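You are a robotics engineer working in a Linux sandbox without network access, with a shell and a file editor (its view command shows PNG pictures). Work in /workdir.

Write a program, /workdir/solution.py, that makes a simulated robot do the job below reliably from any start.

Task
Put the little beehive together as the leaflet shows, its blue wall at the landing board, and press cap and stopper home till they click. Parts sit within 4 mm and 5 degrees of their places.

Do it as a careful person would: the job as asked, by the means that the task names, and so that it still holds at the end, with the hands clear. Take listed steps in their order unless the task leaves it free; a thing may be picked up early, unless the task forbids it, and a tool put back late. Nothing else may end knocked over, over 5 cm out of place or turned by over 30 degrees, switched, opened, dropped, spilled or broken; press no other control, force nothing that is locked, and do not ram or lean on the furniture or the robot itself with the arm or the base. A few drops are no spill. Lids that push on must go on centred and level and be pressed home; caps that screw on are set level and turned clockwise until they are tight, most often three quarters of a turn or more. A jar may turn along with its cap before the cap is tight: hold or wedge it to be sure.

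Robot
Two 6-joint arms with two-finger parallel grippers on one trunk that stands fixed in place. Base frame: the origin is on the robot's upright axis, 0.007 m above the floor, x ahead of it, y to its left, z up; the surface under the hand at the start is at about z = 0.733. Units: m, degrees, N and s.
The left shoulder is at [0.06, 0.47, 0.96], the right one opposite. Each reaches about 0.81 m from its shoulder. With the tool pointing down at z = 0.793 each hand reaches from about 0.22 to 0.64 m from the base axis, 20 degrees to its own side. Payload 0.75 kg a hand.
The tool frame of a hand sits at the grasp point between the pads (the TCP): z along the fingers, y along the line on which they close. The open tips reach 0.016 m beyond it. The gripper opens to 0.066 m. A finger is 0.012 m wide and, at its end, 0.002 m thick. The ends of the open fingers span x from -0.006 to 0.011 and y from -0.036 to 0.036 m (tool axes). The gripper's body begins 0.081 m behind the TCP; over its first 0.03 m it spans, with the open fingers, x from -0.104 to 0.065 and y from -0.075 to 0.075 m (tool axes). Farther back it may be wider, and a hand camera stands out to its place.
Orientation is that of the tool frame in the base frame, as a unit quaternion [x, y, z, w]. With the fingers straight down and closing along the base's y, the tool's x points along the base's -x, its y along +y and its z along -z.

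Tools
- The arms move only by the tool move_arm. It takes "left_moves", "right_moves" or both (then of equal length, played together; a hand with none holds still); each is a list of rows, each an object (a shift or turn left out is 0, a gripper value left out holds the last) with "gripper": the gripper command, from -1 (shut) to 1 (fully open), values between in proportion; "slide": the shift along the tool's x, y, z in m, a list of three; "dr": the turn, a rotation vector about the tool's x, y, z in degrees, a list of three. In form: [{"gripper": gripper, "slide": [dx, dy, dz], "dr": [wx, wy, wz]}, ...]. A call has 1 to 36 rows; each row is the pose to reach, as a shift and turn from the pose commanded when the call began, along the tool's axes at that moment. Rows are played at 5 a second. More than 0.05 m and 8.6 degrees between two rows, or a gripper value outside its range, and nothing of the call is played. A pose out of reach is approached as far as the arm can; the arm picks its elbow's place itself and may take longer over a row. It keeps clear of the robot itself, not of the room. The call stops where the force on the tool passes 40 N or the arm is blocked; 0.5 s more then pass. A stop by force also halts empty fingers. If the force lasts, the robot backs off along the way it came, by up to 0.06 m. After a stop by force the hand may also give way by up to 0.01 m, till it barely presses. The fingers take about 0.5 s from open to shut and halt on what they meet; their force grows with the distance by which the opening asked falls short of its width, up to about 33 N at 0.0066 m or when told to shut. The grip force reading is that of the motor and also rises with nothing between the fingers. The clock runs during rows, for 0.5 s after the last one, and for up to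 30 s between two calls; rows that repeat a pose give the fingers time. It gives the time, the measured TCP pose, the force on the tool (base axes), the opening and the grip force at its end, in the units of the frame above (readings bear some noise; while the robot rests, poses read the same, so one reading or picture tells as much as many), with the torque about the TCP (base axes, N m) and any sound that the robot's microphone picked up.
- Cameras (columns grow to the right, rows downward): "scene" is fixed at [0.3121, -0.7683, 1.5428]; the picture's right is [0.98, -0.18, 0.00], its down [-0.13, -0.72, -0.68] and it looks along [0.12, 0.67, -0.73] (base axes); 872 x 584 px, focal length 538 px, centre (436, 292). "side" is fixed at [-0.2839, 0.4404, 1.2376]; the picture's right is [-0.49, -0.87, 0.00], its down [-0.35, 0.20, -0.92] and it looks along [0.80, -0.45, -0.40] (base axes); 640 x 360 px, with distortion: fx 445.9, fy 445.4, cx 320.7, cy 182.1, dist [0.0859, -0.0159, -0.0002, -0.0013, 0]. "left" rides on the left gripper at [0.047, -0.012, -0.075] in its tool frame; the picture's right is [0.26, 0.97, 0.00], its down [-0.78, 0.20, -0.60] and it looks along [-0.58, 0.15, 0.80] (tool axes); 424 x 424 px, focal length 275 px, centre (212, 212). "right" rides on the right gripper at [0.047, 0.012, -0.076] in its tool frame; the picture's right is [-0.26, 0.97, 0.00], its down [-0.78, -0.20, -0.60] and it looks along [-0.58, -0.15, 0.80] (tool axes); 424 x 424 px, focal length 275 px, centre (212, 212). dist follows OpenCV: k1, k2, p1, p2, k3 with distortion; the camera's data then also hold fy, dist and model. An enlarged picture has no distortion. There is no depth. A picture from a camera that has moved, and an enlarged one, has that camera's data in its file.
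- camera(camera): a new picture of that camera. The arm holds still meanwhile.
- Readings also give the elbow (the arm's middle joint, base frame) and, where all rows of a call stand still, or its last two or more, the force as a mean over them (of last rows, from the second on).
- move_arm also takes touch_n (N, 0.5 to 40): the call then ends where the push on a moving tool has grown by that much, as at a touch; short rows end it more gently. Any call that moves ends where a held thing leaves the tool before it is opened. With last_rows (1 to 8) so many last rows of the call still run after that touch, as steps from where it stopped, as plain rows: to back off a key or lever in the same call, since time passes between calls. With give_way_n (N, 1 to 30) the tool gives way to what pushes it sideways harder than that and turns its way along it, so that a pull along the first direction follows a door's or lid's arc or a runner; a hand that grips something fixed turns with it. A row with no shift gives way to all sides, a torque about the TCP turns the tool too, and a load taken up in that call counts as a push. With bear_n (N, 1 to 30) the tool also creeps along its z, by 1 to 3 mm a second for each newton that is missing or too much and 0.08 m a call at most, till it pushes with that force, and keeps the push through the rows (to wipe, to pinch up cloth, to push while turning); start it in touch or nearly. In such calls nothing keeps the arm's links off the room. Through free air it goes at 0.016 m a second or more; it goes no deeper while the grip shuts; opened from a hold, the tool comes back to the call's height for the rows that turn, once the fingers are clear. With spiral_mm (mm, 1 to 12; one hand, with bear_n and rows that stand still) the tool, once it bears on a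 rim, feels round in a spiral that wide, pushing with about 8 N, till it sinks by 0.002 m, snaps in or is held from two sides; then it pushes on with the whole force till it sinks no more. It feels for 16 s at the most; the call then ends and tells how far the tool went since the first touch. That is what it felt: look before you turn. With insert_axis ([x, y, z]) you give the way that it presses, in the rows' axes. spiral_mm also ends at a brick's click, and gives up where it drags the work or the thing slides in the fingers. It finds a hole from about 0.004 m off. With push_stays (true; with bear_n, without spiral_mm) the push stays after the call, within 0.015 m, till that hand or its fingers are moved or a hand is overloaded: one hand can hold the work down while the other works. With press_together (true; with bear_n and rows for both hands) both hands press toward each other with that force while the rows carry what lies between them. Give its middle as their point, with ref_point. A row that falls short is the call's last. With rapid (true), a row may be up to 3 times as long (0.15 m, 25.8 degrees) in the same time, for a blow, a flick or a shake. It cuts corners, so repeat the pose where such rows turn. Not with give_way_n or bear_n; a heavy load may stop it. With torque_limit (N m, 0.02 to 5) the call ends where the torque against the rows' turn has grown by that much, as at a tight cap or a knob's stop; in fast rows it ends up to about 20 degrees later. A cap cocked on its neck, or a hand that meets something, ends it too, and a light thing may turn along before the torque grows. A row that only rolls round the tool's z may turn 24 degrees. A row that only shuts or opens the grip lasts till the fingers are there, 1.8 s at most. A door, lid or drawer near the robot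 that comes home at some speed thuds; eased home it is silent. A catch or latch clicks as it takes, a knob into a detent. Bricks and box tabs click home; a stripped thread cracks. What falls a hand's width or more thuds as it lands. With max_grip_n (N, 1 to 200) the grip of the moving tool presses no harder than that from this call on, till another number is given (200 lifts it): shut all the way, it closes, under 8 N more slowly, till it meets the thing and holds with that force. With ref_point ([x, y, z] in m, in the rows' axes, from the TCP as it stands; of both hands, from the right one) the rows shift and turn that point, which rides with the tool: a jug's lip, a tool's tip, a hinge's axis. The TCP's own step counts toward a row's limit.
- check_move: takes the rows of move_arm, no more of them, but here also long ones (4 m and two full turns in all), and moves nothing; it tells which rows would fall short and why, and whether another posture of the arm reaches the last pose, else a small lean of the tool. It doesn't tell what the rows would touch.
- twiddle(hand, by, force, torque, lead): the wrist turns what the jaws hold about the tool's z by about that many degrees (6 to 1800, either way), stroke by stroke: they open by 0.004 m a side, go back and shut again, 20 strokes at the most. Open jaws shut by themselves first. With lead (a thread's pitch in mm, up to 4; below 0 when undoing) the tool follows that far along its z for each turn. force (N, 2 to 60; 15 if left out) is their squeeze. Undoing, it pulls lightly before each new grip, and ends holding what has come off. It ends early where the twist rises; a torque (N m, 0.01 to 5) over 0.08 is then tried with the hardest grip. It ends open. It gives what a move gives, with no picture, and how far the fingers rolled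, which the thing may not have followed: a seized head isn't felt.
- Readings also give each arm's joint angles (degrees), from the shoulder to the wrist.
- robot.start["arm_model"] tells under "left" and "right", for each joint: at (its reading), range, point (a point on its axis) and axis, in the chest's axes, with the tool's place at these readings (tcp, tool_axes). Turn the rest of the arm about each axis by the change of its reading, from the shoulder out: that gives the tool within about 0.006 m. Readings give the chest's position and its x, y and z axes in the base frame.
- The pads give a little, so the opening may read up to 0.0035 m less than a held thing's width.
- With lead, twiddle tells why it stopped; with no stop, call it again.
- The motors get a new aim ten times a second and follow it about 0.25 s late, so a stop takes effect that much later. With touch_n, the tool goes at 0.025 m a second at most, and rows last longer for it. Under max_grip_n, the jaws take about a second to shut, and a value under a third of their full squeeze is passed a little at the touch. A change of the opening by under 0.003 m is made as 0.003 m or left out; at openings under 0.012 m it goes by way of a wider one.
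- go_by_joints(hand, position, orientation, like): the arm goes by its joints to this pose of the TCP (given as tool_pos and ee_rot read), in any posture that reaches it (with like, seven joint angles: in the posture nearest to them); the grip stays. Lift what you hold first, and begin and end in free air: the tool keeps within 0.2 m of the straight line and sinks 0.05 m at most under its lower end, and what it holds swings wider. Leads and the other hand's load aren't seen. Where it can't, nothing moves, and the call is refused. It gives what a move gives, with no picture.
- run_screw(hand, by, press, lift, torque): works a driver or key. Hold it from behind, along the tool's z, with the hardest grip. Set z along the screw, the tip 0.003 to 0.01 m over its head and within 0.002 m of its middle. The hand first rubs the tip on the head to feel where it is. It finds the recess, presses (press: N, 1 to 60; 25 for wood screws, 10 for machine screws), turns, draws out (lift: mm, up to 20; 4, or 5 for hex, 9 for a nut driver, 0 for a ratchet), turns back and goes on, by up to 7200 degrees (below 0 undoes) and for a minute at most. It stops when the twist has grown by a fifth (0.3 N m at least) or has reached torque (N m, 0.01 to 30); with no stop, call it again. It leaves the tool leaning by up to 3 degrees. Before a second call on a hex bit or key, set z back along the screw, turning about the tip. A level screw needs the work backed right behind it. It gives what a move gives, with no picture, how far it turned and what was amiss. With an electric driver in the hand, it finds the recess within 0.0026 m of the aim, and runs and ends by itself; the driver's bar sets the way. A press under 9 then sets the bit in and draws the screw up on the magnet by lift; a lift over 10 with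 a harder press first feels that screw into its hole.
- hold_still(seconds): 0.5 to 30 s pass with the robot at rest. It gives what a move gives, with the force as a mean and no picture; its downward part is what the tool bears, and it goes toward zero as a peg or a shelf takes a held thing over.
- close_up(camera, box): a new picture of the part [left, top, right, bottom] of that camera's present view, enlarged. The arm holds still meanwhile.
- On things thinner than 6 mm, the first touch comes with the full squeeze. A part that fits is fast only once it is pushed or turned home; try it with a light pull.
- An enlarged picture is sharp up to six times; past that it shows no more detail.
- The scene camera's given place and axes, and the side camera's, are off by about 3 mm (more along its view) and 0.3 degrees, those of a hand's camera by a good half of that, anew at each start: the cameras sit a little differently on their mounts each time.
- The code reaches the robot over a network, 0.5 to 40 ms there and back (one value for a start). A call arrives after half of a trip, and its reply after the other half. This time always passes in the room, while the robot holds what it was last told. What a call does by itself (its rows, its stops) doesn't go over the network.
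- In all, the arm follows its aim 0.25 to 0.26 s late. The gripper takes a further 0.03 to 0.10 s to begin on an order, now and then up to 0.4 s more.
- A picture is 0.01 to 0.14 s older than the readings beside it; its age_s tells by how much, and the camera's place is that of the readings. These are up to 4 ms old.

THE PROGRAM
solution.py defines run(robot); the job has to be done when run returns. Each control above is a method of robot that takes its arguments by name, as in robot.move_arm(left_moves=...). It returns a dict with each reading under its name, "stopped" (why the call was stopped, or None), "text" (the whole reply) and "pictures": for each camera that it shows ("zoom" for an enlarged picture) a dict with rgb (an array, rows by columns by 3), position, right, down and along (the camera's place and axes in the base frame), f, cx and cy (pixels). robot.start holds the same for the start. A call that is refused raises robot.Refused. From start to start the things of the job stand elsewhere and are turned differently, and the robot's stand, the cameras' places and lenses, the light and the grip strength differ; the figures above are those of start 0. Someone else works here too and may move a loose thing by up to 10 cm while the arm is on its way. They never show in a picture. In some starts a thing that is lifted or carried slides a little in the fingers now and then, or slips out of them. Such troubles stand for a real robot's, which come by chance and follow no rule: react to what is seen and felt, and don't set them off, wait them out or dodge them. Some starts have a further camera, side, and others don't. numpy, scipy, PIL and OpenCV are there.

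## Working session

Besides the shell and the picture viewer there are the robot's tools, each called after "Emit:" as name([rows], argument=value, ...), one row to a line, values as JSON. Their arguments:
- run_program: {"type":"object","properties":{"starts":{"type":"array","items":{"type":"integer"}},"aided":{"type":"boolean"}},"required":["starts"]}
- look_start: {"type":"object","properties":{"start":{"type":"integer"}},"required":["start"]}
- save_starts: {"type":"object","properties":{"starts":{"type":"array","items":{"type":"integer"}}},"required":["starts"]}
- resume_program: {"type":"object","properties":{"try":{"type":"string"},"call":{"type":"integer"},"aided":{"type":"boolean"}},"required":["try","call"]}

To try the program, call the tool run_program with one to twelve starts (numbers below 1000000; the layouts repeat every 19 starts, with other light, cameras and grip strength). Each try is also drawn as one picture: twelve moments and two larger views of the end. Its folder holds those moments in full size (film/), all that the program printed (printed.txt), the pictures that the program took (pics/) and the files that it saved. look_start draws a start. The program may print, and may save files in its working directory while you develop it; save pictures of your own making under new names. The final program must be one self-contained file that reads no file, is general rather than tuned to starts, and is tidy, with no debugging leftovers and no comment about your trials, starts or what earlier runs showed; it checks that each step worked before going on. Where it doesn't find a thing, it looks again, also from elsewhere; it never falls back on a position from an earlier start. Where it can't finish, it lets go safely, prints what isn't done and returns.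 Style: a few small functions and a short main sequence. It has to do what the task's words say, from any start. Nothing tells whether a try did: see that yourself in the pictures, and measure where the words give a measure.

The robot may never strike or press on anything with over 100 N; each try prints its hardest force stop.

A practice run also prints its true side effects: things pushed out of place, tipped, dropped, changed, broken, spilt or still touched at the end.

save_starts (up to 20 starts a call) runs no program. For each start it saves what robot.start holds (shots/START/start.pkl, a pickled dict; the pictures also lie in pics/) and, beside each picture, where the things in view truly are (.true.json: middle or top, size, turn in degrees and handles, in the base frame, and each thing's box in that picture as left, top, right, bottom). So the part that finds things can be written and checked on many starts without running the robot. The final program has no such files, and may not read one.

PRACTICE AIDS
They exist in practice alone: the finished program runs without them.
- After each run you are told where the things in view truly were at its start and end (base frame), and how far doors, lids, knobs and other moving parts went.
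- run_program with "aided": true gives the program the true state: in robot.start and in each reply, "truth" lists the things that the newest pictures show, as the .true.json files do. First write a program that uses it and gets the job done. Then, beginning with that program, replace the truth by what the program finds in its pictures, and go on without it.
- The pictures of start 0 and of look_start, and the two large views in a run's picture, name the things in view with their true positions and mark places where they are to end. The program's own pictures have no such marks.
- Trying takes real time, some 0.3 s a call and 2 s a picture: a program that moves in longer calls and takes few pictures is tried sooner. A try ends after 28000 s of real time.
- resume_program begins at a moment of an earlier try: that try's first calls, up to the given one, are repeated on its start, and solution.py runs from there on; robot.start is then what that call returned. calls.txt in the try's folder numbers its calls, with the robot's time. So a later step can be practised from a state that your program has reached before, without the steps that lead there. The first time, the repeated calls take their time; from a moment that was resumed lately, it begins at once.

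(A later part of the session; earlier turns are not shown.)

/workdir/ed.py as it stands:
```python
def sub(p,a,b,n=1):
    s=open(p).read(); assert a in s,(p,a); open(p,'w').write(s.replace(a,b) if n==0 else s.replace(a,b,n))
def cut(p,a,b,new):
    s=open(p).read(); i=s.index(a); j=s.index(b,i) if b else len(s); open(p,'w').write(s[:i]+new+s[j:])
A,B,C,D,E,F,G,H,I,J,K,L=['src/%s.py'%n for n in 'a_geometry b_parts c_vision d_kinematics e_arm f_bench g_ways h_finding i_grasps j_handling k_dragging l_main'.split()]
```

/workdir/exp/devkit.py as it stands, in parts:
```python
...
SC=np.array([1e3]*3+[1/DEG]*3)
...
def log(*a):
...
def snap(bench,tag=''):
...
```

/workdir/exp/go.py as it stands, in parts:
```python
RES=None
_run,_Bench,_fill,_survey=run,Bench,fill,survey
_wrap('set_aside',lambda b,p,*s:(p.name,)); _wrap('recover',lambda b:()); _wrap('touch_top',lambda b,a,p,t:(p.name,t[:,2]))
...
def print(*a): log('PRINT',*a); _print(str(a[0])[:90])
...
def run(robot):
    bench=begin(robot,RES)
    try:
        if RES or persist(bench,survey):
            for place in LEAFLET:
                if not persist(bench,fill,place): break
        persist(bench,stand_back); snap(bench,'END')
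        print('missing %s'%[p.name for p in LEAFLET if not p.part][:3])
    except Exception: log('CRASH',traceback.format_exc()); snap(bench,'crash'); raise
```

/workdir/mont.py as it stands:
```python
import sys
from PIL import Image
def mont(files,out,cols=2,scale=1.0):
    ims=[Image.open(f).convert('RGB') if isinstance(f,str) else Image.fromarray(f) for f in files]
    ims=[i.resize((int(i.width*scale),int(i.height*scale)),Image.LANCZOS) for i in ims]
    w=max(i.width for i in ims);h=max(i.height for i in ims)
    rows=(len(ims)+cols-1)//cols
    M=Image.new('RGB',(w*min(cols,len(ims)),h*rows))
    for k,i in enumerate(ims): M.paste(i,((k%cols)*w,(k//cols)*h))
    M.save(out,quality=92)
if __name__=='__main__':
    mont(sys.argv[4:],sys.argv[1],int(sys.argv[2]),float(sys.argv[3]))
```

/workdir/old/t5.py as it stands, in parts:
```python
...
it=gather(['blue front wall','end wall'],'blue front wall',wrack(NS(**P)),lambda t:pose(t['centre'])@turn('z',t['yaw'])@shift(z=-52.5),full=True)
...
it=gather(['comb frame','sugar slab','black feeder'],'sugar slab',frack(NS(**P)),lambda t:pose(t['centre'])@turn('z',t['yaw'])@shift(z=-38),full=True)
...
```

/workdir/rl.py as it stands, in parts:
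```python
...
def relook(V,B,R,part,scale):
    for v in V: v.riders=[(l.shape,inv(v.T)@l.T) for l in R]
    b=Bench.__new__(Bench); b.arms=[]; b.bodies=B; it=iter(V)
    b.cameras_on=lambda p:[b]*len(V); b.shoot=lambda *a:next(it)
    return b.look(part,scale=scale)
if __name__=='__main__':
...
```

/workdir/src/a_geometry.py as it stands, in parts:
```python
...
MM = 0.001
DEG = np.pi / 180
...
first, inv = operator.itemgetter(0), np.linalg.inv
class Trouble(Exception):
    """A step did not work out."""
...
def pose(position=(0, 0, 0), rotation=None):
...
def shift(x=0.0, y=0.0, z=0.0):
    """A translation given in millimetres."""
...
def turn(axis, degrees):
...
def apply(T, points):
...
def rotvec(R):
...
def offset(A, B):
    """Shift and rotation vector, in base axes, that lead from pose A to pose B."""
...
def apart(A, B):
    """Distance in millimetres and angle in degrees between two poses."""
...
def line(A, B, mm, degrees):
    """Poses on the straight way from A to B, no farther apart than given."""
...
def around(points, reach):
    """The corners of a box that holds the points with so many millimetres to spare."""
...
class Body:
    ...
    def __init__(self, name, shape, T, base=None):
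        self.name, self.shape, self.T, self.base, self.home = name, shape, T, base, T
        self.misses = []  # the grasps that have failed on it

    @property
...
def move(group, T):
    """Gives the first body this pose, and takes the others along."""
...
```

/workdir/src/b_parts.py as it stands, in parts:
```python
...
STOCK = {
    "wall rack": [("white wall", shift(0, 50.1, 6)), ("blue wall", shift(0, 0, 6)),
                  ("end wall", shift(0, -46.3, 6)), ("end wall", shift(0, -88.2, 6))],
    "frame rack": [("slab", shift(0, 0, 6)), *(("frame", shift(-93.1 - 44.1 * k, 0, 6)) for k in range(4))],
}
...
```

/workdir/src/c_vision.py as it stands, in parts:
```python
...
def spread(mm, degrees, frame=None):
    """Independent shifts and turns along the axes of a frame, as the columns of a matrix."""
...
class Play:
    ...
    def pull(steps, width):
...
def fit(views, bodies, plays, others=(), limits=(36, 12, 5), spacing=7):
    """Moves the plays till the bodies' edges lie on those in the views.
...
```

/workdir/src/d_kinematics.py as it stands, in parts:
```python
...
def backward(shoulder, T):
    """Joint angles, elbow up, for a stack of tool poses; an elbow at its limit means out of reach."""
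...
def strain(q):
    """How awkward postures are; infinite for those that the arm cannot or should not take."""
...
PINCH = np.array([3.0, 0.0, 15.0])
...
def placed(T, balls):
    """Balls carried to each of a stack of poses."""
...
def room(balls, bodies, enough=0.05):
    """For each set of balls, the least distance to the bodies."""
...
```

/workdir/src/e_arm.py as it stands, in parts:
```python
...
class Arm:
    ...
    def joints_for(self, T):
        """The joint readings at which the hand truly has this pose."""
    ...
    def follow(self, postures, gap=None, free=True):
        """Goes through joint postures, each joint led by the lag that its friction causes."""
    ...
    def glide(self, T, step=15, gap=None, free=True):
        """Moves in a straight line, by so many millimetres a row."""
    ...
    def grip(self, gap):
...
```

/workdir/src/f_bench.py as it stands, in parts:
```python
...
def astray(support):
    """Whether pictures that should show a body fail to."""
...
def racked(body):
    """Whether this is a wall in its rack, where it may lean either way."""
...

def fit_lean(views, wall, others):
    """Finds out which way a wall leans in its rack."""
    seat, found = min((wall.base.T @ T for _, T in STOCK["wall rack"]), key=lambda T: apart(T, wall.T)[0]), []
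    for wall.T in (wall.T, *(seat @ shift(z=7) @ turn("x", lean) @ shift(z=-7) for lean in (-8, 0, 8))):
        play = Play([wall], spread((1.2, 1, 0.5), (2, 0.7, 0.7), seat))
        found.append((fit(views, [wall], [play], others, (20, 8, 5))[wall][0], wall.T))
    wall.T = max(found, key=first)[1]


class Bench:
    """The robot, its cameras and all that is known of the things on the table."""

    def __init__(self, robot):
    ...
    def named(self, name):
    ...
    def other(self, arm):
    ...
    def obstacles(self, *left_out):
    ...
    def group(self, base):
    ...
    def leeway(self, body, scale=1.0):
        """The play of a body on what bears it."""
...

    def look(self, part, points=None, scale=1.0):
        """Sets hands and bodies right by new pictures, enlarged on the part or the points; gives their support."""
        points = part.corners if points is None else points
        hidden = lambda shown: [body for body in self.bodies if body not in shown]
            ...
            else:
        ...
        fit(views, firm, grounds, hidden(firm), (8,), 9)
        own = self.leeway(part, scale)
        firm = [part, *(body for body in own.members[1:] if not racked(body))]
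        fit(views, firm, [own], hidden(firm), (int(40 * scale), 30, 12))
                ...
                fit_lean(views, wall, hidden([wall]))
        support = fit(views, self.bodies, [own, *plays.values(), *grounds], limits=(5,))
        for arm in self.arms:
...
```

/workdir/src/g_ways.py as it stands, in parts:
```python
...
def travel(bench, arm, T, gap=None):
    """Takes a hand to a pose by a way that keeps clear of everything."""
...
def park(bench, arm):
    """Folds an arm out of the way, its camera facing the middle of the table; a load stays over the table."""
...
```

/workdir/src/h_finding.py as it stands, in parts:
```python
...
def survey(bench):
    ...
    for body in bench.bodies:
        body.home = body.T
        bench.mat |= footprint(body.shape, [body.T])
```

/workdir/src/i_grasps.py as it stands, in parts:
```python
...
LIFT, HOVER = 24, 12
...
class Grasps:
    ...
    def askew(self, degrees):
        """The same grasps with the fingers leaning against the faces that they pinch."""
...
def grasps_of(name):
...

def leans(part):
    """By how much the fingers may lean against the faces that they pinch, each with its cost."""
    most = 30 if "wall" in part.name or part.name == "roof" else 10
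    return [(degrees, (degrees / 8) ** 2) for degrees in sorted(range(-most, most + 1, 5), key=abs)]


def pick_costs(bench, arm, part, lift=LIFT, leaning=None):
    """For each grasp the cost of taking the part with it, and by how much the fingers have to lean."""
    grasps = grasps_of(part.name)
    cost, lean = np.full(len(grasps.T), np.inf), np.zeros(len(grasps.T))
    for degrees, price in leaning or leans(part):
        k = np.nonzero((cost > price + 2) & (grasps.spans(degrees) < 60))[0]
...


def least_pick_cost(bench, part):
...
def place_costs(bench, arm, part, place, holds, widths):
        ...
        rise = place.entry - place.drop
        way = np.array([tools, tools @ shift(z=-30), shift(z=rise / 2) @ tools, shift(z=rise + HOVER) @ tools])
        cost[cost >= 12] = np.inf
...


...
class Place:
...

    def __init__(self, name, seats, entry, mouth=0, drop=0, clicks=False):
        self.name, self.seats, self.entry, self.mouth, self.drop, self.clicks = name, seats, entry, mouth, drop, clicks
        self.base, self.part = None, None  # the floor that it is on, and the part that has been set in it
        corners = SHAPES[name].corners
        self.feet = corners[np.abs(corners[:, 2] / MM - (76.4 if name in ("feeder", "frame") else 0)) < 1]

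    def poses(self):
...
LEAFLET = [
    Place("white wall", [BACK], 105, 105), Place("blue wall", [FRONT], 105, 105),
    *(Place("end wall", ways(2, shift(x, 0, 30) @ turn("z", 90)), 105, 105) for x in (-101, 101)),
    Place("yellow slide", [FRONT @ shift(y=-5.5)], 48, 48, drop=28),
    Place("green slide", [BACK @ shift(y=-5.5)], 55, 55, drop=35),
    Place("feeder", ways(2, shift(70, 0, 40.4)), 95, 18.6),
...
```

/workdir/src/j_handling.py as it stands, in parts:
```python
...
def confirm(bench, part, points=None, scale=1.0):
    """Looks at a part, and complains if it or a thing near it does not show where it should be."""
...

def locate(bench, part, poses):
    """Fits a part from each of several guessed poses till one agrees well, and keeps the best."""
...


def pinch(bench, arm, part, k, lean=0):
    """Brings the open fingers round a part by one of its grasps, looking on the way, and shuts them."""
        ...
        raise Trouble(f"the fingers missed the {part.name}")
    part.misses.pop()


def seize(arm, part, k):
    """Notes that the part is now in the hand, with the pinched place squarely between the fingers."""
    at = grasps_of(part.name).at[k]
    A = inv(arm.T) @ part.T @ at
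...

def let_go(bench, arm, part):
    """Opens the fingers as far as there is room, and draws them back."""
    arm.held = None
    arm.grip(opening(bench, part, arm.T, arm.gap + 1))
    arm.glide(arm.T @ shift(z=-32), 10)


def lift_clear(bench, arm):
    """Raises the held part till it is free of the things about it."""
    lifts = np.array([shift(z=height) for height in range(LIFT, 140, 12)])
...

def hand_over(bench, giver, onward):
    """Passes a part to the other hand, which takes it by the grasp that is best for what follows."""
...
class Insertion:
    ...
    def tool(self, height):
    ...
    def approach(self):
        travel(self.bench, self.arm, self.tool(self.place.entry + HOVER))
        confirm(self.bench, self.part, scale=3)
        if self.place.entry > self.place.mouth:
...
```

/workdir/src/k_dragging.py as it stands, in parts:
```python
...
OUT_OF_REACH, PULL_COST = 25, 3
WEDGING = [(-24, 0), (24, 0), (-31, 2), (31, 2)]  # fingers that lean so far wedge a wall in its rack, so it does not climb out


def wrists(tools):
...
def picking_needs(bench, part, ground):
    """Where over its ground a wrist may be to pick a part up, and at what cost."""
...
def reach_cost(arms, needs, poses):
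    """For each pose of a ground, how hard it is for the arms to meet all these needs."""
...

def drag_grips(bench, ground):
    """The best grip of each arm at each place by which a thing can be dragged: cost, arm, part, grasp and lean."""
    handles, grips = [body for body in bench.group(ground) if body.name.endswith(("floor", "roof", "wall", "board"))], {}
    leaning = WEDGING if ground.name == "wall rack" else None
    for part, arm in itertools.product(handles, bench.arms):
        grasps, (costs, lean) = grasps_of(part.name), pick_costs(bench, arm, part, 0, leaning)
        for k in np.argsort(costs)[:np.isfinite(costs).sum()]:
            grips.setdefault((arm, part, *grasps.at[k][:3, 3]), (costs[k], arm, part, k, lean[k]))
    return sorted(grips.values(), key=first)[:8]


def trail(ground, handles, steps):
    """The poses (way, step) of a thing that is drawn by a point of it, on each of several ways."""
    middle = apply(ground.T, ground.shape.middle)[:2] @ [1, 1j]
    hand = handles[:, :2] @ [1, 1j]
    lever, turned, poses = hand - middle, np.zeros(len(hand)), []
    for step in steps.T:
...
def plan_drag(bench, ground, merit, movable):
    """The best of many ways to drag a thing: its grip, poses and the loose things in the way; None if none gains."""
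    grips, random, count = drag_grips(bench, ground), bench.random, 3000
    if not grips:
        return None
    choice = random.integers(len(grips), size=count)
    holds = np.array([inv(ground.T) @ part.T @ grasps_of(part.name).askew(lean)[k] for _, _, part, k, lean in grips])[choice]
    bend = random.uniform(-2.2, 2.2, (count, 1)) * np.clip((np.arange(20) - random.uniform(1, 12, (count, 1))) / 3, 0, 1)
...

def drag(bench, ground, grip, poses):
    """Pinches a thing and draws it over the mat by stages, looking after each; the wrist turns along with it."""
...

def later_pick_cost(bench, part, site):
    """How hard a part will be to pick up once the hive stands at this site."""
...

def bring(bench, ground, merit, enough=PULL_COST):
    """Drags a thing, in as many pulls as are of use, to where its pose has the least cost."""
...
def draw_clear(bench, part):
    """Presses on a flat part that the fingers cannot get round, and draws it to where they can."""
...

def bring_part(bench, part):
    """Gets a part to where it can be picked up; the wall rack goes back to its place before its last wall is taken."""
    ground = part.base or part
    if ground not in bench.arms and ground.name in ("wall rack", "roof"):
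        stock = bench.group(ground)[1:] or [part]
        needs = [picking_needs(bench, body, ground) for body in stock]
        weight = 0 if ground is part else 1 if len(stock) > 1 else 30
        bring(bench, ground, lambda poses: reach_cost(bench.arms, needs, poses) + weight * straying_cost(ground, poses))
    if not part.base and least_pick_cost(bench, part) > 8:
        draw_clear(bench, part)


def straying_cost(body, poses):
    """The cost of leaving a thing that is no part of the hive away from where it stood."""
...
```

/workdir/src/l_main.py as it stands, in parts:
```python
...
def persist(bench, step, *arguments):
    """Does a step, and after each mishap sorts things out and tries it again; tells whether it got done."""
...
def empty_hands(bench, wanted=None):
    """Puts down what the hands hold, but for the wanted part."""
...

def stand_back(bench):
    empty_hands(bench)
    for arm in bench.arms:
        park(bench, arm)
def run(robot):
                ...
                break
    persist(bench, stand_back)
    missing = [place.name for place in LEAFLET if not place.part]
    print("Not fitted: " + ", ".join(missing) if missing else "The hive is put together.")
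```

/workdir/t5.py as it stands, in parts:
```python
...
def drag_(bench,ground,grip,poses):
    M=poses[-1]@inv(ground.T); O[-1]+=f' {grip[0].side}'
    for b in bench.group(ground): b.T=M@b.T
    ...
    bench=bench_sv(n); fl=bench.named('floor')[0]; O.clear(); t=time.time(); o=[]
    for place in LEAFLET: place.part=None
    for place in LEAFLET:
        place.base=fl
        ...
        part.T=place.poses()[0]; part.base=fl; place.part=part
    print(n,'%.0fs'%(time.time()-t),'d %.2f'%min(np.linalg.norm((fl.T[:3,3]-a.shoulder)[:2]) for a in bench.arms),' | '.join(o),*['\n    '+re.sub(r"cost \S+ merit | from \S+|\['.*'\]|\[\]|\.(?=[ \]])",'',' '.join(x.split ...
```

View /workdir/v/a.jpg

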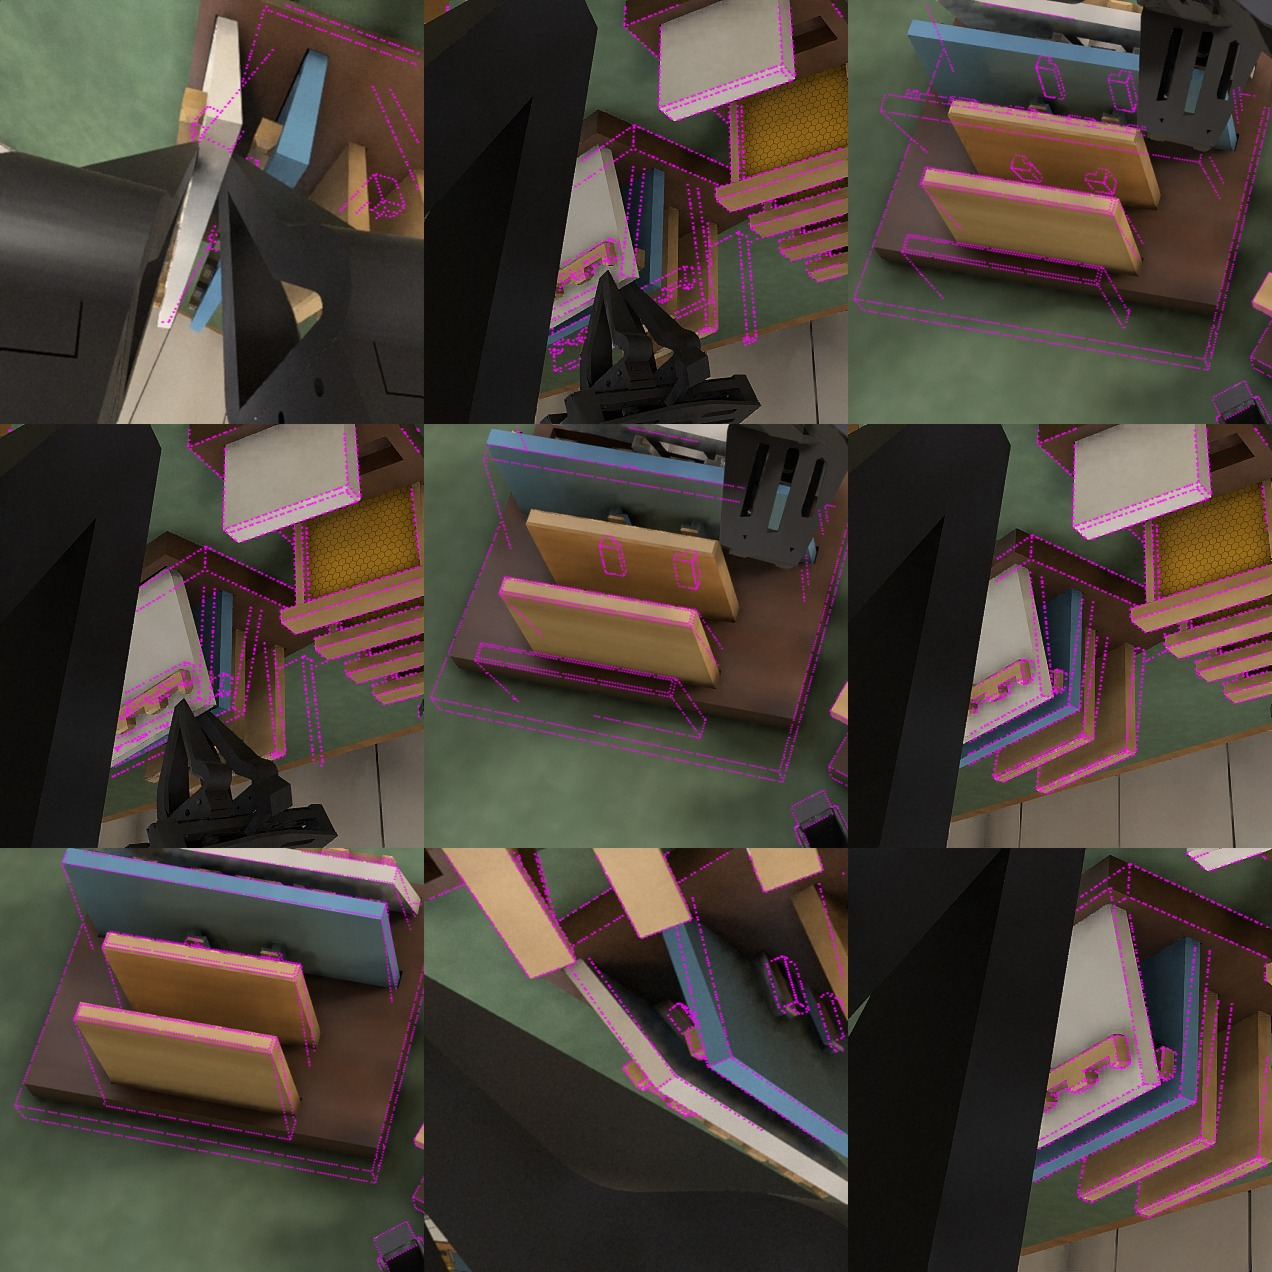

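```bash
cd /workdir && python3 - <<'E'
from ed import *
cut(F,'def fit_lean(','class Bench:','''def leaning(wall, degrees):
    """The pose of a wall that leans so far in its pocket of the rack."""
    seat = min((wall.base.T @ T for _, T in STOCK["wall rack"]), key=lambda T: apart(T, wall.T)[0])
    return seat @ shift(z=7) @ turn("x", degrees) @ shift(z=-7)


''')
sub(F,'''    def look(self, part, points=None, scale=1.0):
        """Sets hands and bodies right by new pictures, enlarged on the part or the points; gives their support."""
''','''    def refit(self, views, part, guesses, scale):
        """Fits a body from each of several guessed poses, and keeps the best."""
        found = []
        for T in guesses:
            move(self.group(part), T)
            shown = [part, *(body for body in self.group(part)[1:] if not racked(body))]
            hidden = [body for body in self.bodies if body not in shown]
            share, count = fit(views, shown, [self.leeway(part, scale)], hidden, (int(40 * scale), 30, 12, 5))[part]
            found.append((share * count / (count + 20), part.T))
        move(self.group(part), max(found, key=first)[1])

    def look(self, part, points=None, scale=1.0, guesses=()):
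        """Sets hands and bodies right by new pictures, enlarged on the part or the points; gives their support."""
''')
cut(F,'''        own = self.leeway(part, scale)
        firm = [part,''','''        support = fit(views, self.bodies, [own, *plays.values(), *grounds], limits=(5,))''','''        self.refit(views, part, guesses or [part.T], scale)
        own = self.leeway(part, scale)
        support = fit(views, self.bodies, [own, *plays.values(), *grounds], limits=(8,))
        for wall in filter(racked, still):
            if support[wall][0] < 0.28 and support[wall][1] > 60:
                self.refit(views, wall, [wall.T, *(leaning(wall, degrees) for degrees in (-8, 0, 8))], 1)
''')
E
sed -n '/def leeway/,/def limbs/p' src/f_bench.py
```

```text
    def leeway(self, body, scale=1.0):
        """The play of a body on what bears it."""
        if body.base in self.arms:
            hand = body.base.T
            return Play([body], spread((2, 0.7, 2), (3, 3, 1), hand) * scale, apply(hand, PINCH * MM))
        if body.base:
            lean = 0.7 if body.base.name == "floor" else 2
            return Play([body], spread(0.7, (lean, lean, 0.7)) * scale, body.T[:3, 3])
        if body.T[2, 2] < 0.99:
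            return Play([body], spread((2, 2, 1), 2) * scale, body.middle)
        return Play(self.group(body), spread((1.2, 1.2, 0.4), (0, 0, 0.06 / body.shape.radius)) * scale)

    def limbs(self):
```

```bash
cd /workdir && python3 - <<'E'
from ed import *
cut(F,'    def refit(','    def look(','''    def refit(self, views, part, guesses, scale):
        """Fits a body from each of several guessed poses; keeps the best fit and gives its play."""
        shown = [part, *(body for body in self.group(part)[1:] if not racked(body))]
        hidden, found = [body for body in self.bodies if body not in shown], []
        for T in guesses:
            move(self.group(part), T)
            play = self.leeway(part, scale)
            share, count = fit(views, shown, [play], hidden, (int(40 * scale), 30, 12))[part]
            found.append((share * count / (count + 20), part.T, play))
        _, T, play = max(found, key=first)
        move(self.group(part), T)
        return play

''')
sub(F,'''        self.refit(views, part, guesses or [part.T], scale)
        own = self.leeway(part, scale)
''','''        own = self.refit(views, part, guesses or [part.T], scale)
''')
cut(J,'def locate(','def pinch(','''def locate(bench, part, guesses):
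    """Finds out which of several guessed poses a part has."""
    bench.look(part, around(np.vstack([apply(T, part.shape.corners) for T in guesses]), 0), 3, guesses)
    confirm(bench, part, scale=2)


''')
s=open('rl.py').read()
s=s.replace("return b.look(part,scale=scale)","return b.look(part,scale=4 if part.name=='wall rack' else 3,guesses=[part.T@shift(y=y) for y in (0,-15,15,-30,30)] if part.name=='wall rack' else ())")
open('rl.py','w').write(s)
E
python3 rl.py 026_start100 252 337
```

```text
252 wall rack rack 0.42/379 [ 0. -0. -0.  0.] 0.49:0 0.51:0 0.43:0 0.50:8 1.2s
255 end wall rack 0.45/356 [-0. -0. -0. -0.] 0.25:0 0.51:0 0.44:0 0.53:8 0.4s
261 wall rack rack 0.32/311 [-3. -3.  3.  0.] 0.52:3 0.40:2 0.39:1 0.38:10 1.7s
264 end wall rack 0.14/331 [-3. -1.  3.  0.] 0.25:3 0.36:1 0.39:1 0.46:10 0.5s
270 wall rack rack 0.39/249 [ 2.  1. -1. -0.] 0.31:0 0.39:-0 0.38:3 0.30:8 1.9s
272 end wall rack 0.42/136 [ 2.  1. -1.  0.] 0.48:0 0.37:-0 0.45:3 0.44:9 0.3s
278 wall rack rack 0.25/289 [  5. -19.   3.   0.] 0.13:-10 0.16:7 0.24:12 0.21:-5 1.9s
280 end wall rack 0.22/127 [  5. -18.   3.   0.] 0.00:-10 0.15:11 0.24:11 0.22:-10 0.7s
283 wall rack rack 0.25/238 [  5. -19.   3.  -0.] 0.14:-10 0.17:7 0.17:11 0.21:-7 1.5s
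289 wall rack rack 0.45/369 [-1. -1.  2. -1.] 0.44:-9 0.44:-9 0.38:-0 0.43:10 1.9s
294 white wall rack 0.43/156 [-1.  0.  1. -0.] 0.41:-9 0.36:-9 0.36:-0 0.00:10 0.4s
298 white wall rack 0.44/114 [-1.  1.  1.  0.] 0.42:-9 0.41:-9 0.46:-0 0.18:10 0.4s
306 wall rack rack 0.37/515 [  3. -41.   1.   0.] 0.21:15 0.25:-1 0.34:-0 0.44:0 1.8s
309 white wall rack 0.45/211 [  3. -41.   1.  -0.] 0.45:16 0.32:-1 0.38:-0 0.29:0 0.4s
315 wall rack rack 0.36/547 [  3. -41.   0.   0.] 0.28:18 0.16:-0 0.29:-0 0.41:0 1.8s
318 white wall rack 0.48/224 [  3. -41.   0.  -0.] 0.42:17 0.29:-0 0.40:-0 0.45:0 0.4s
321 white wall rack 0.47/210 [  3. -40.   0.  -0.] 0.44:17 0.29:-0 0.39:-0 0.43:0 0.4s
328 floor rack 0.45/138 [  3. -41.   0.  -0.] 0.29:16 0.32:-0 0.38:-0 0.42:0 0.8s
331 wall rack rack 0.48/446 [  3. -41.   0.   0.] 0.35:16 0.35:-0 0.38:-0 0.47:0 1.1s
334 white wall rack 0.45/241 [  3. -41.   0.  -0.] 0.50:16 0.35:-0 0.42:-0 0.47:0 0.5s
337 blue wall rack 0.43/452 [  3. -41.   0.   0.] 0.47:16 0.36:-0 0.42:-0 0.51:0 0.5s
```

```bash
cd /workdir && python3 - <<'E'
from ed import *
sub(F,'''spread((1.2, 1.2, 0.4), (0, 0, 0.06 / body.shape.radius)) * scale)''','''spread((1.2, 1.2, 0.4 / np.sqrt(scale)), (0, 0, 0.06 / body.shape.radius)) * scale)''')
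sub(F,'''class Bench:''','''def lean_of(wall):
    return rotvec((inv(leaning(wall, 0)) @ wall.T)[:3, :3])[0] / DEG


class Bench:''')
cut(I,'def leans(','def pick_costs','''def leans(part):
    """By how much the fingers may lean against the faces that they pinch, each with its cost."""
    if racked(part):  # a wall that is cocked in its pocket would lift the rack along
        return [(degrees, (degrees / 10) ** 2) for degrees in sorted(range(-21, 22, 3), key=abs) if abs(lean_of(part) + degrees) < 10.5]
    most = 35 if part.name in ("wall rack", "roof") else 10
    return [(degrees, (degrees / 8) ** 2) for degrees in sorted(range(-most, most + 1, 5), key=abs)]


''')
sub(I,'lift=LIFT, leaning=None):','lift=LIFT, options=None):')
sub(I,'in leaning or leans(part):','in options or leans(part):')
sub(I,'''    def __init__(self, name, seats, entry, mouth=0, drop=0, clicks=False):
        self.name, self.seats, self.entry, self.mouth, self.drop, self.clicks = name, seats, entry, mouth, drop, clicks
''','''    def __init__(self, name, seats, entry, mouth=0, drop=0, clicks=False):
        self.name, self.seats, self.entry, self.mouth, self.drop, self.clicks = name, seats, entry, mouth, drop, clicks
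        self.stand_off = shift(y=-14 * ("slide" in name))  # a slide comes down well clear of its wall
''')
sub(I,'''shift(z=rise + HOVER) @ tools])''','''shift(z=rise + HOVER) @ tools,
                        shift(z=place.entry + HOVER) @ seat @ place.stand_off @ holds])''')
sub(J,'''        travel(self.bench, self.arm, self.tool(self.place.entry + HOVER))
''','''        travel(self.bench, self.arm, shift(z=self.place.entry + HOVER) @ self.seat @ self.place.stand_off @ self.arm.hold)
''')
sub(J,'''    part.misses.pop()
''','''    part.misses.pop()
    if racked(part) and lean:
        slant = lean_of(part) + lean
        part.T = leaning(part, np.clip(slant, -8, 8))
        arm.glide(part.T @ grasps.askew(slant - lean_of(part))[k], 4, free=False)
''')
cut(J,'def lift_clear(','def hand_over','''def lift_clear(bench, arm, least=LIFT):
    """Raises the hand by at least so much if it can, and on till its load is free of the things about it."""
    tools = np.array([shift(z=height) for height in range(0, 140, 12)]) @ arm.T
    tools = tools[:max(np.isfinite(np.cumsum(strain(backward(arm.shoulder, tools)))).sum(), 3)]
    tools = tools[min(least // 12, len(tools) - 1):]
    spare = room(placed(tools @ inv(arm.hold), arm.held.shape.balls), bench.obstacles(), 7 * MM) if arm.held else 0
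    arm.glide(tools[np.argmax(spare)], 6, free=False)


def take(bench, arm, part, k, lean):
    """Picks a part up with one of its grasps; if what it stood in comes along, it is put back."""
    pinch(bench, arm, part, k, lean)
    base, rest, low = part.base, part.T, arm.T
    seize(arm, part, k)
    lift_clear(bench, arm)
    if base and astray(bench.look(base)[base]):
        arm.glide(low, 4, free=False)
        part.base, part.T, part.misses = base, rest, [*part.misses, arm.hold]
        let_go(bench, arm, part)
        raise Trouble(f"the {part.name} sticks in the {base.name}")
    confirm(bench, part, scale=2)


''')
sub(K,'''WEDGING = [(-24, 0), (24, 0), (-31, 2), (31, 2)]  # fingers that lean so far wedge a wall in its rack, so it does not climb out
''','''WEDGING = (18, 25, 32, 39)  # fingers that lean so far wedge a wall in its rack, so that it does not climb out
''')
cut(K,'def drag_grips','def trail','''def drag_grips(bench, ground):
    """The best grips by which a thing can be dragged, one for each arm, place and lean: cost, arm, part, grasp and lean."""
    handles, grips = [body for body in bench.group(ground) if body.name.endswith(("floor", "roof", "wall", "rack", "board"))], {}
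    for part, arm in itertools.product(handles, bench.arms):
        options = [(degrees, price / 3) for degrees, price in leans(part)]
        if racked(part):
            options = [(int(sign * slant - lean_of(part)), (slant - WEDGING[0]) / 2) for slant in WEDGING for sign in (-1, 1)]
        for option in options:
            places = grasps_of(part.name).at[:, :3, 3]
            costs = pick_costs(bench, arm, part, 0, [option])[0] + racked(part) * places[:, 2] / (30 * MM)
            for k in np.argsort(costs)[:np.isfinite(costs).sum()]:
                grips.setdefault((arm, part, option, *places[k]), (costs[k], arm, part, k, option[0]))
    return sorted(grips.values(), key=first)[:24]


''')
sub(K,'''bench.random, 3000''','''bench.random, 5000''')
sub(K,'''    choice = random.integers(len(grips), size=count)
''','''    choice = np.intp(len(grips) * random.random(count) ** 1.5)
''')
cut(K,'def drag(','def later_pick_cost','''def pull(arm, ground, holds, stage, lead):
    """Takes the finger tips through some points, by the first of the holds that reaches; gives where the thing should get to."""
    tips = lambda: apply(arm.T, PINCH * MM)[:2] @ [1, 1j]
    start, handle = tips(), apply(ground.T @ holds[0], [PINCH * MM])
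    steps = np.diff([start, *stage])
    ahead = start - handle[0, :2] @ [1, 1j] + lead * steps / np.abs(steps)
    tools = np.array([pose((at.real, at.imag, -MM)) for at in ahead]) @ trail(ground, handle, steps[None]) @ holds[:, None]
    tools = tools[np.argmin(np.maximum(np.linalg.norm(wrists(tools) - arm.shoulder, axis=2).max(1), 0.59))]
    arm.follow([arm.joints_for(T) for a, b in zip([arm.T, *tools], tools) for T in line(a, b, 8, 4)], free=False)
    log('   pulled', arm.force, 'gap', arm.gap, 'lead', lead * 1e3, 'short', np.round((stage[-1] - tips()) * 1e3))
    arm.follow([arm.q], free=False)
    short = ((stage[-1] - tips()) * abs(steps[-1]) / steps[-1]).real
    return trail(ground, handle, np.full((1, 4), (tips() - start) / 4))[0, -1], np.clip(lead + 0.8 * short, 0, 25 * MM)


def drag(bench, ground, grip, poses):
    """Pinches a thing and draws it over the mat by stages, looking after each; the wrist turns along with it."""
    arm, part, k, lean = grip
    grasps, lead = grasps_of(part.name), 5 * MM
    park(bench, bench.other(arm))
    slant = lean_of(part) + lean if racked(part) else lean
    pinch(bench, arm, part, k, lean)
    slants = np.linspace(np.copysign(WEDGING[0], slant), slant, 5) - lean_of(part) if racked(part) else np.linspace(0, slant, 5)
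    holds = inv(ground.T) @ part.T @ np.array([grasps.askew(degrees)[k] for degrees in slants])
    way = (poses @ holds[0] @ np.r_[PINCH * MM, 1])[:, :2] @ [1, 1j]
    for stage in np.split(way, range(2, len(way), 4)):
        T, lead = pull(arm, ground, holds, stage, lead)
        move(bench.group(ground), T)
        locate(bench, ground, [T @ shift(y=y) for y in ((0, -15, 15, -30, 30) if racked(part) else (0,))])
    let_go(bench, arm, part)
    locate(bench, ground, [ground.T @ shift(y=y) for y in (0, -15, 15, -30, 30)])
    log('   DRAGGED', offset(poses[-1], ground.T) * SC)


''')
cut(K,'def bring_part(','def straying_cost','''def bring_part(bench, part):
    """Gets a part to where it can be picked up."""
    ground = part.base or part
    if ground not in bench.arms and ground.name in ("wall rack", "roof"):
        needs = [picking_needs(bench, body, ground) for body in bench.group(ground)[1:] or [part]]
        ground.home = ground.T if ground.home is None else ground.home
        bring(bench, ground, lambda poses: reach_cost(bench.arms, needs, poses) + racked(part) * straying_cost(ground, poses), 10)
    if not part.base and least_pick_cost(bench, part) > 8:
        draw_clear(bench, part)


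''')
open(K,'a').write('''

def put_rack_back(bench):
    """Slides the emptied wall rack back to where it stood."""
    for rack in bench.named("wall rack"):
        if rack.home is not None:
            bring(bench, rack, lambda poses: 10 * straying_cost(rack, poses), 35)
''')
sub(A,'''        self.name, self.shape, self.T, self.base, self.home = name, shape, T, base, T
        self.misses = []  # the grasps that have failed on it
''','''        self.name, self.shape, self.T, self.base = name, shape, T, base
        self.home, self.misses = None, []  # where it was before it was first handled, and the grasps that have failed on it
''')
sub(H,'''        body.home = body.T
''','')
sub(K,'''def bring(bench, ground, merit, enough=PULL_COST):''','''def bring(bench, ground, merit, enough):''')
sub(L,'''            lift_clear(bench, arm)
''','''            lift_clear(bench, arm, 96)
''')
sub(L,'''        let_go(bench, arm, part)
''','''        let_go(bench, arm, part)
    if arm.T[2, 3] < bench.table.T[2, 3] + 0.18:
        lift_clear(bench, arm, 96)
''')
sub(L,'''    persist(bench, stand_back)
''','''    for step in (empty_hands, put_rack_back, stand_back):
        persist(bench, step)
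''')
sub(L,'''def stand_back(bench):
    empty_hands(bench)
''','''def stand_back(bench):
''')
sub('exp/go.py','''        persist(bench,stand_back); snap''','''        snap(bench,'TIDY')
        for step in (empty_hands,put_rack_back,stand_back): persist(bench,step)
        snap''')
sub('exp/go.py','''for place in LEAFLET:
                if not''','''for place in LEAFLET[:UPTO]:
                if not''')
sub('exp/go.py','RES=None','RES=None\nUPTO=17')
sub('t5.py','''    print(n,'%.0fs''','''    put_rack_back(bench); rk=bench.named('wall rack')[0]; o.append('rack %.0f %.0f'%(np.linalg.norm(rk.middle-apply(rk.home,rk.shape.middle))*1e3,apart(rk.T,rk.home)[1]))
    print(n,'%.0fs''')
sub('t5.py',"f' {grip[0].side}'","f' {grip[0].side} {grip[1].name} z{grasps_of(grip[1].name).at[grip[2]][2,3]*1e3:.0f} lean {grip[3]}'")
E
cat par; time ./par t5.py
```

```text
#!/bin/bash
# par script.py : all 19 layouts on two cpus
export OMP_NUM_THREADS=1 OPENBLAS_NUM_THREADS=1
python3 $1 0 1 2 3 4 5 6 7 8 9 > /tmp/a.txt 2>&1 & python3 $1 10 11 12 13 14 15 16 17 18 > /tmp/b.txt 2>&1; wait; cat /tmp/a.txt /tmp/b.txt
0 15s d 0.49 rack 0 0 
    floor 19.9 [ -81 -251 -10] 20  [crow 0] [roof 5] [gree 0] [cap 1] right floor z118 lean -5
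1 22s d 0.53 rack 0 0 
    floor 41.5 [-42 19 12] 4  [cage 0] [gree 1] left floor z118 lean 0 
    floor 27.4 [-60 -61 -22] 8  [cage 0] [gree 3] left floor z118 lean -10 
    draw roof [-61 -35]
2 11s d 0.50 yello 0>6 | rack 29 13 
    wall rack 8.1 [-25 21 13] 3  left blue wall z95 lean 18
3 12s d 0.45 rack 29 15 
    floor 13.2 [ -83 -267 24] 20  [roof 0] right floor z118 lean 0 
    wall rack 7.5 [ 48 110 -67] 15  left end wall z90 lean 18 
    wall rack 0.0 [-32 -91 51] 14  left wall rack z11 lean 0
4 12s d 0.45 rack 0 0 
    floor 13.0 [ -91 -263 -4] 20  [crow 0] [roof 1] [gree 1] [yell 1] [cap 2] right floor z118 lean 0 
    draw cage [-70 0]
5 19s d 0.50 rack 23 16 
    floor 20.5 [-126 -68 -32] 13  [cage 0] [yell 0] [cap 1] right floor z118 lean -10 
    wall rack 6.4 [ 10 88 -55] 12  left end wall z90 lean 18 
    wall rack 0.0 [ -4 -71 39] 9  left wall rack z11 lean 0
6 25s d 0.52 rack 30 17 
    floor 25.8 [-72 -68 -24] 9  [gree 1] right floor z118 lean 10 
    wall rack 5.7 [ 2 112 -58] 13  left end wall z90 lean 18 
    draw yellow slide [-22 12] 
    wall rack 0.0 [ 6 -89 40] 10  left wall rack z11 lean 0
7 19s d 0.48 roof 4>0 | rack 0 0 
    floor 17.9 [-101 -258 -4] 20  [crow 0] [roof 3] [stop 0] 
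    floor 398.8 [ 26 -67 21] 7  right floor z118 lean 10 
    floor 173.1 [ 8 -220 -58] 20  [roof 6] right floor z118 lean 0 
    floor 14.7 [-127 -76 1] 10  [crow 0] right floor z118 lean 0
8 16s d 0.49 rack 27 14 
    floor 19.7 [-102 -250 -0] 20  [crow 0] [roof 1] [cap 1] right floor z118 lean 0 
    wall rack 3.5 [-27 9 14] 3  left blue wall z95 lean 18
9 24s d 0.51 white 5>1 | blue  inf>0 | rack 28 4 
    floor 21.5 [-70 -7 21] 7  [gree 1] [yell 1] right floor z118 lean 0 
    wall rack 11.4 [-29 1 -4] 2  left end wall z90 lean 18
10 22s d 0.50 yello 0>6 | rack 27 14 
    floor 28.7 [-50 -36 13] 5  [cage 0] [cap 1] right floor z118 lean 0 
    floor 20.0 [-9 -3 -3] 1  right floor z118 lean 0 
    wall rack 6.0 [-24 17 14] 3  left blue wall z95 lean 18
11 23s d 0.43 white inf>0 | blue  inf>0 | end w inf>0 | end w inf>0 | rack 101 49 
    floor 12.7 [-157 -194 24] 18  [roof 0] [yell 1] right floor z118 lean 0 
    wall rack 203.4 [-14 4 -2] 1  left end wall z90 lean 32 
    wall rack 83.8 [ 52 25 -23] 6  left end wall z90 lean 32 
    wall rack 14.1 [ 30 22 -23] 5  left end wall z90 lean 18
12 17s d 0.45 rack 0 0 
    floor 12.7 [-45 -76 -3] 6  [yell 0] [stop 1] right floor z118 lean 0
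13 14s d 0.48 rack 0 0 
    floor 18.0 [ -63 -293 7] 20  [crow 0] [roof 1] [cage 0] [cap 1] [yell 1] right floor z118 lean 0
14 18s d 0.49 white inf>0 | rack 67 31 
    floor 25.9 [-159 -163 -2] 19  [roof 9] [stop 0] [yell 0] [cage 0] [gree 1] [cap 1] right floor z118 lean -5 
    wall rack 54.6 [ 4 -39 22] 5  left end wall z90 lean 18 
    wall rack 19.4 [ -4 -19 9] 2  left end wall z90 lean 18
15 17s d 0.46 rack 24 18 
    floor 13.3 [-93 -48 14] 8  [cage 0] [cap 1] right floor z118 lean 0 
    wall rack 5.3 [ 31 89 -49] 11  left end wall z90 lean 18 
    wall rack 0.0 [-17 -77 31] 8  left wall rack z11 lean 0
16 14s d 0.44 rack 28 14 
    floor 12.8 [-169 -235 -19] 20  [crow 0] [roof 0] [gree 0] [cap 1] right floor z118 lean -5 
    wall rack 4.2 [ 2 -23 14] 3  left end wall z90 lean 18
17 19s d 0.43 rack 30 13 
    floor 12.7 [-102 -249 -0] 20  [crow 0] [roof 0] [gree 1] [cap 1] right floor z118 lean 0 
    wall rack 0.8 [-29 1 13] 3  left end wall z55 lean -18
18 21s d 0.41 white inf>0 | blue  inf>0 | end w inf>0 | end w inf>0 | rack 119 68 
    floor 12.7 [-168 -111 -53] 18  [crow 0] [cap 1] right floor z118 lean 0 
    wall rack 209.2 [-28 27 -17] 4  left end wall z90 lean 39 
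    wall rack 157.5 [ 51 22 -24] 6  left end wall z90 lean 25 
    wall rack 60.8 [ 22 19 -19] 4  left end wall z90 lean 25 
    wall rack 24.7 [ 4 20 -8] 2  left blue wall z95 lean 32
real	2m57.380s
user	5m26.417s
sys	0m11.951s
```

```bash
cd /workdir && cat tm.py | head -30; python3 mont.py v/a.jpg 3 0.85 v/m09.png v/m11.png v/m14.png v/m18.png v/m07.png v/m01.png v/m04.png v/m06.png v/m10.png
```

```text
from lb import *
import os
S=330
def P(p): p=np.atleast_2d(p); return np.int32(np.c_[(0.65-p[:,1])*S,(0.95-p[:,0])*S])
def topmap(bench,n,extra=()):
    x,y=np.mgrid[0.95:0.1:-1/S,0.65:-0.95:-1/S]; G=np.dstack([x,y,x*0+bench.table.T[2,3]])
    im=cv2.remap(bench.lens.rgb,bench.lens.project(G)[0].astype(np.float32),None,cv2.INTER_LINEAR)
    for b in [*bench.bodies,*extra]:
        if not b.base: cv2.polylines(im,[cv2.convexHull(P(apply(b.T,b.shape.corners)))],True,(255,255,0) if b in extra else (255,0,255),1)
    for a in bench.arms:
        for r in (0.5,0.6): cv2.circle(im,tuple(P(a.shoulder)[0].tolist()),int(r*S),(0,255,255),1)
    cv2.putText(im,str(n),(5,20),0,0.7,(255,255,255),2); return im
if __name__=='__main__':
    os.remove('v/a.jpg'); mont([topmap(bench_of(int(n)),n) for n in sys.argv[1:]],'v/a.jpg',3,1)
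```

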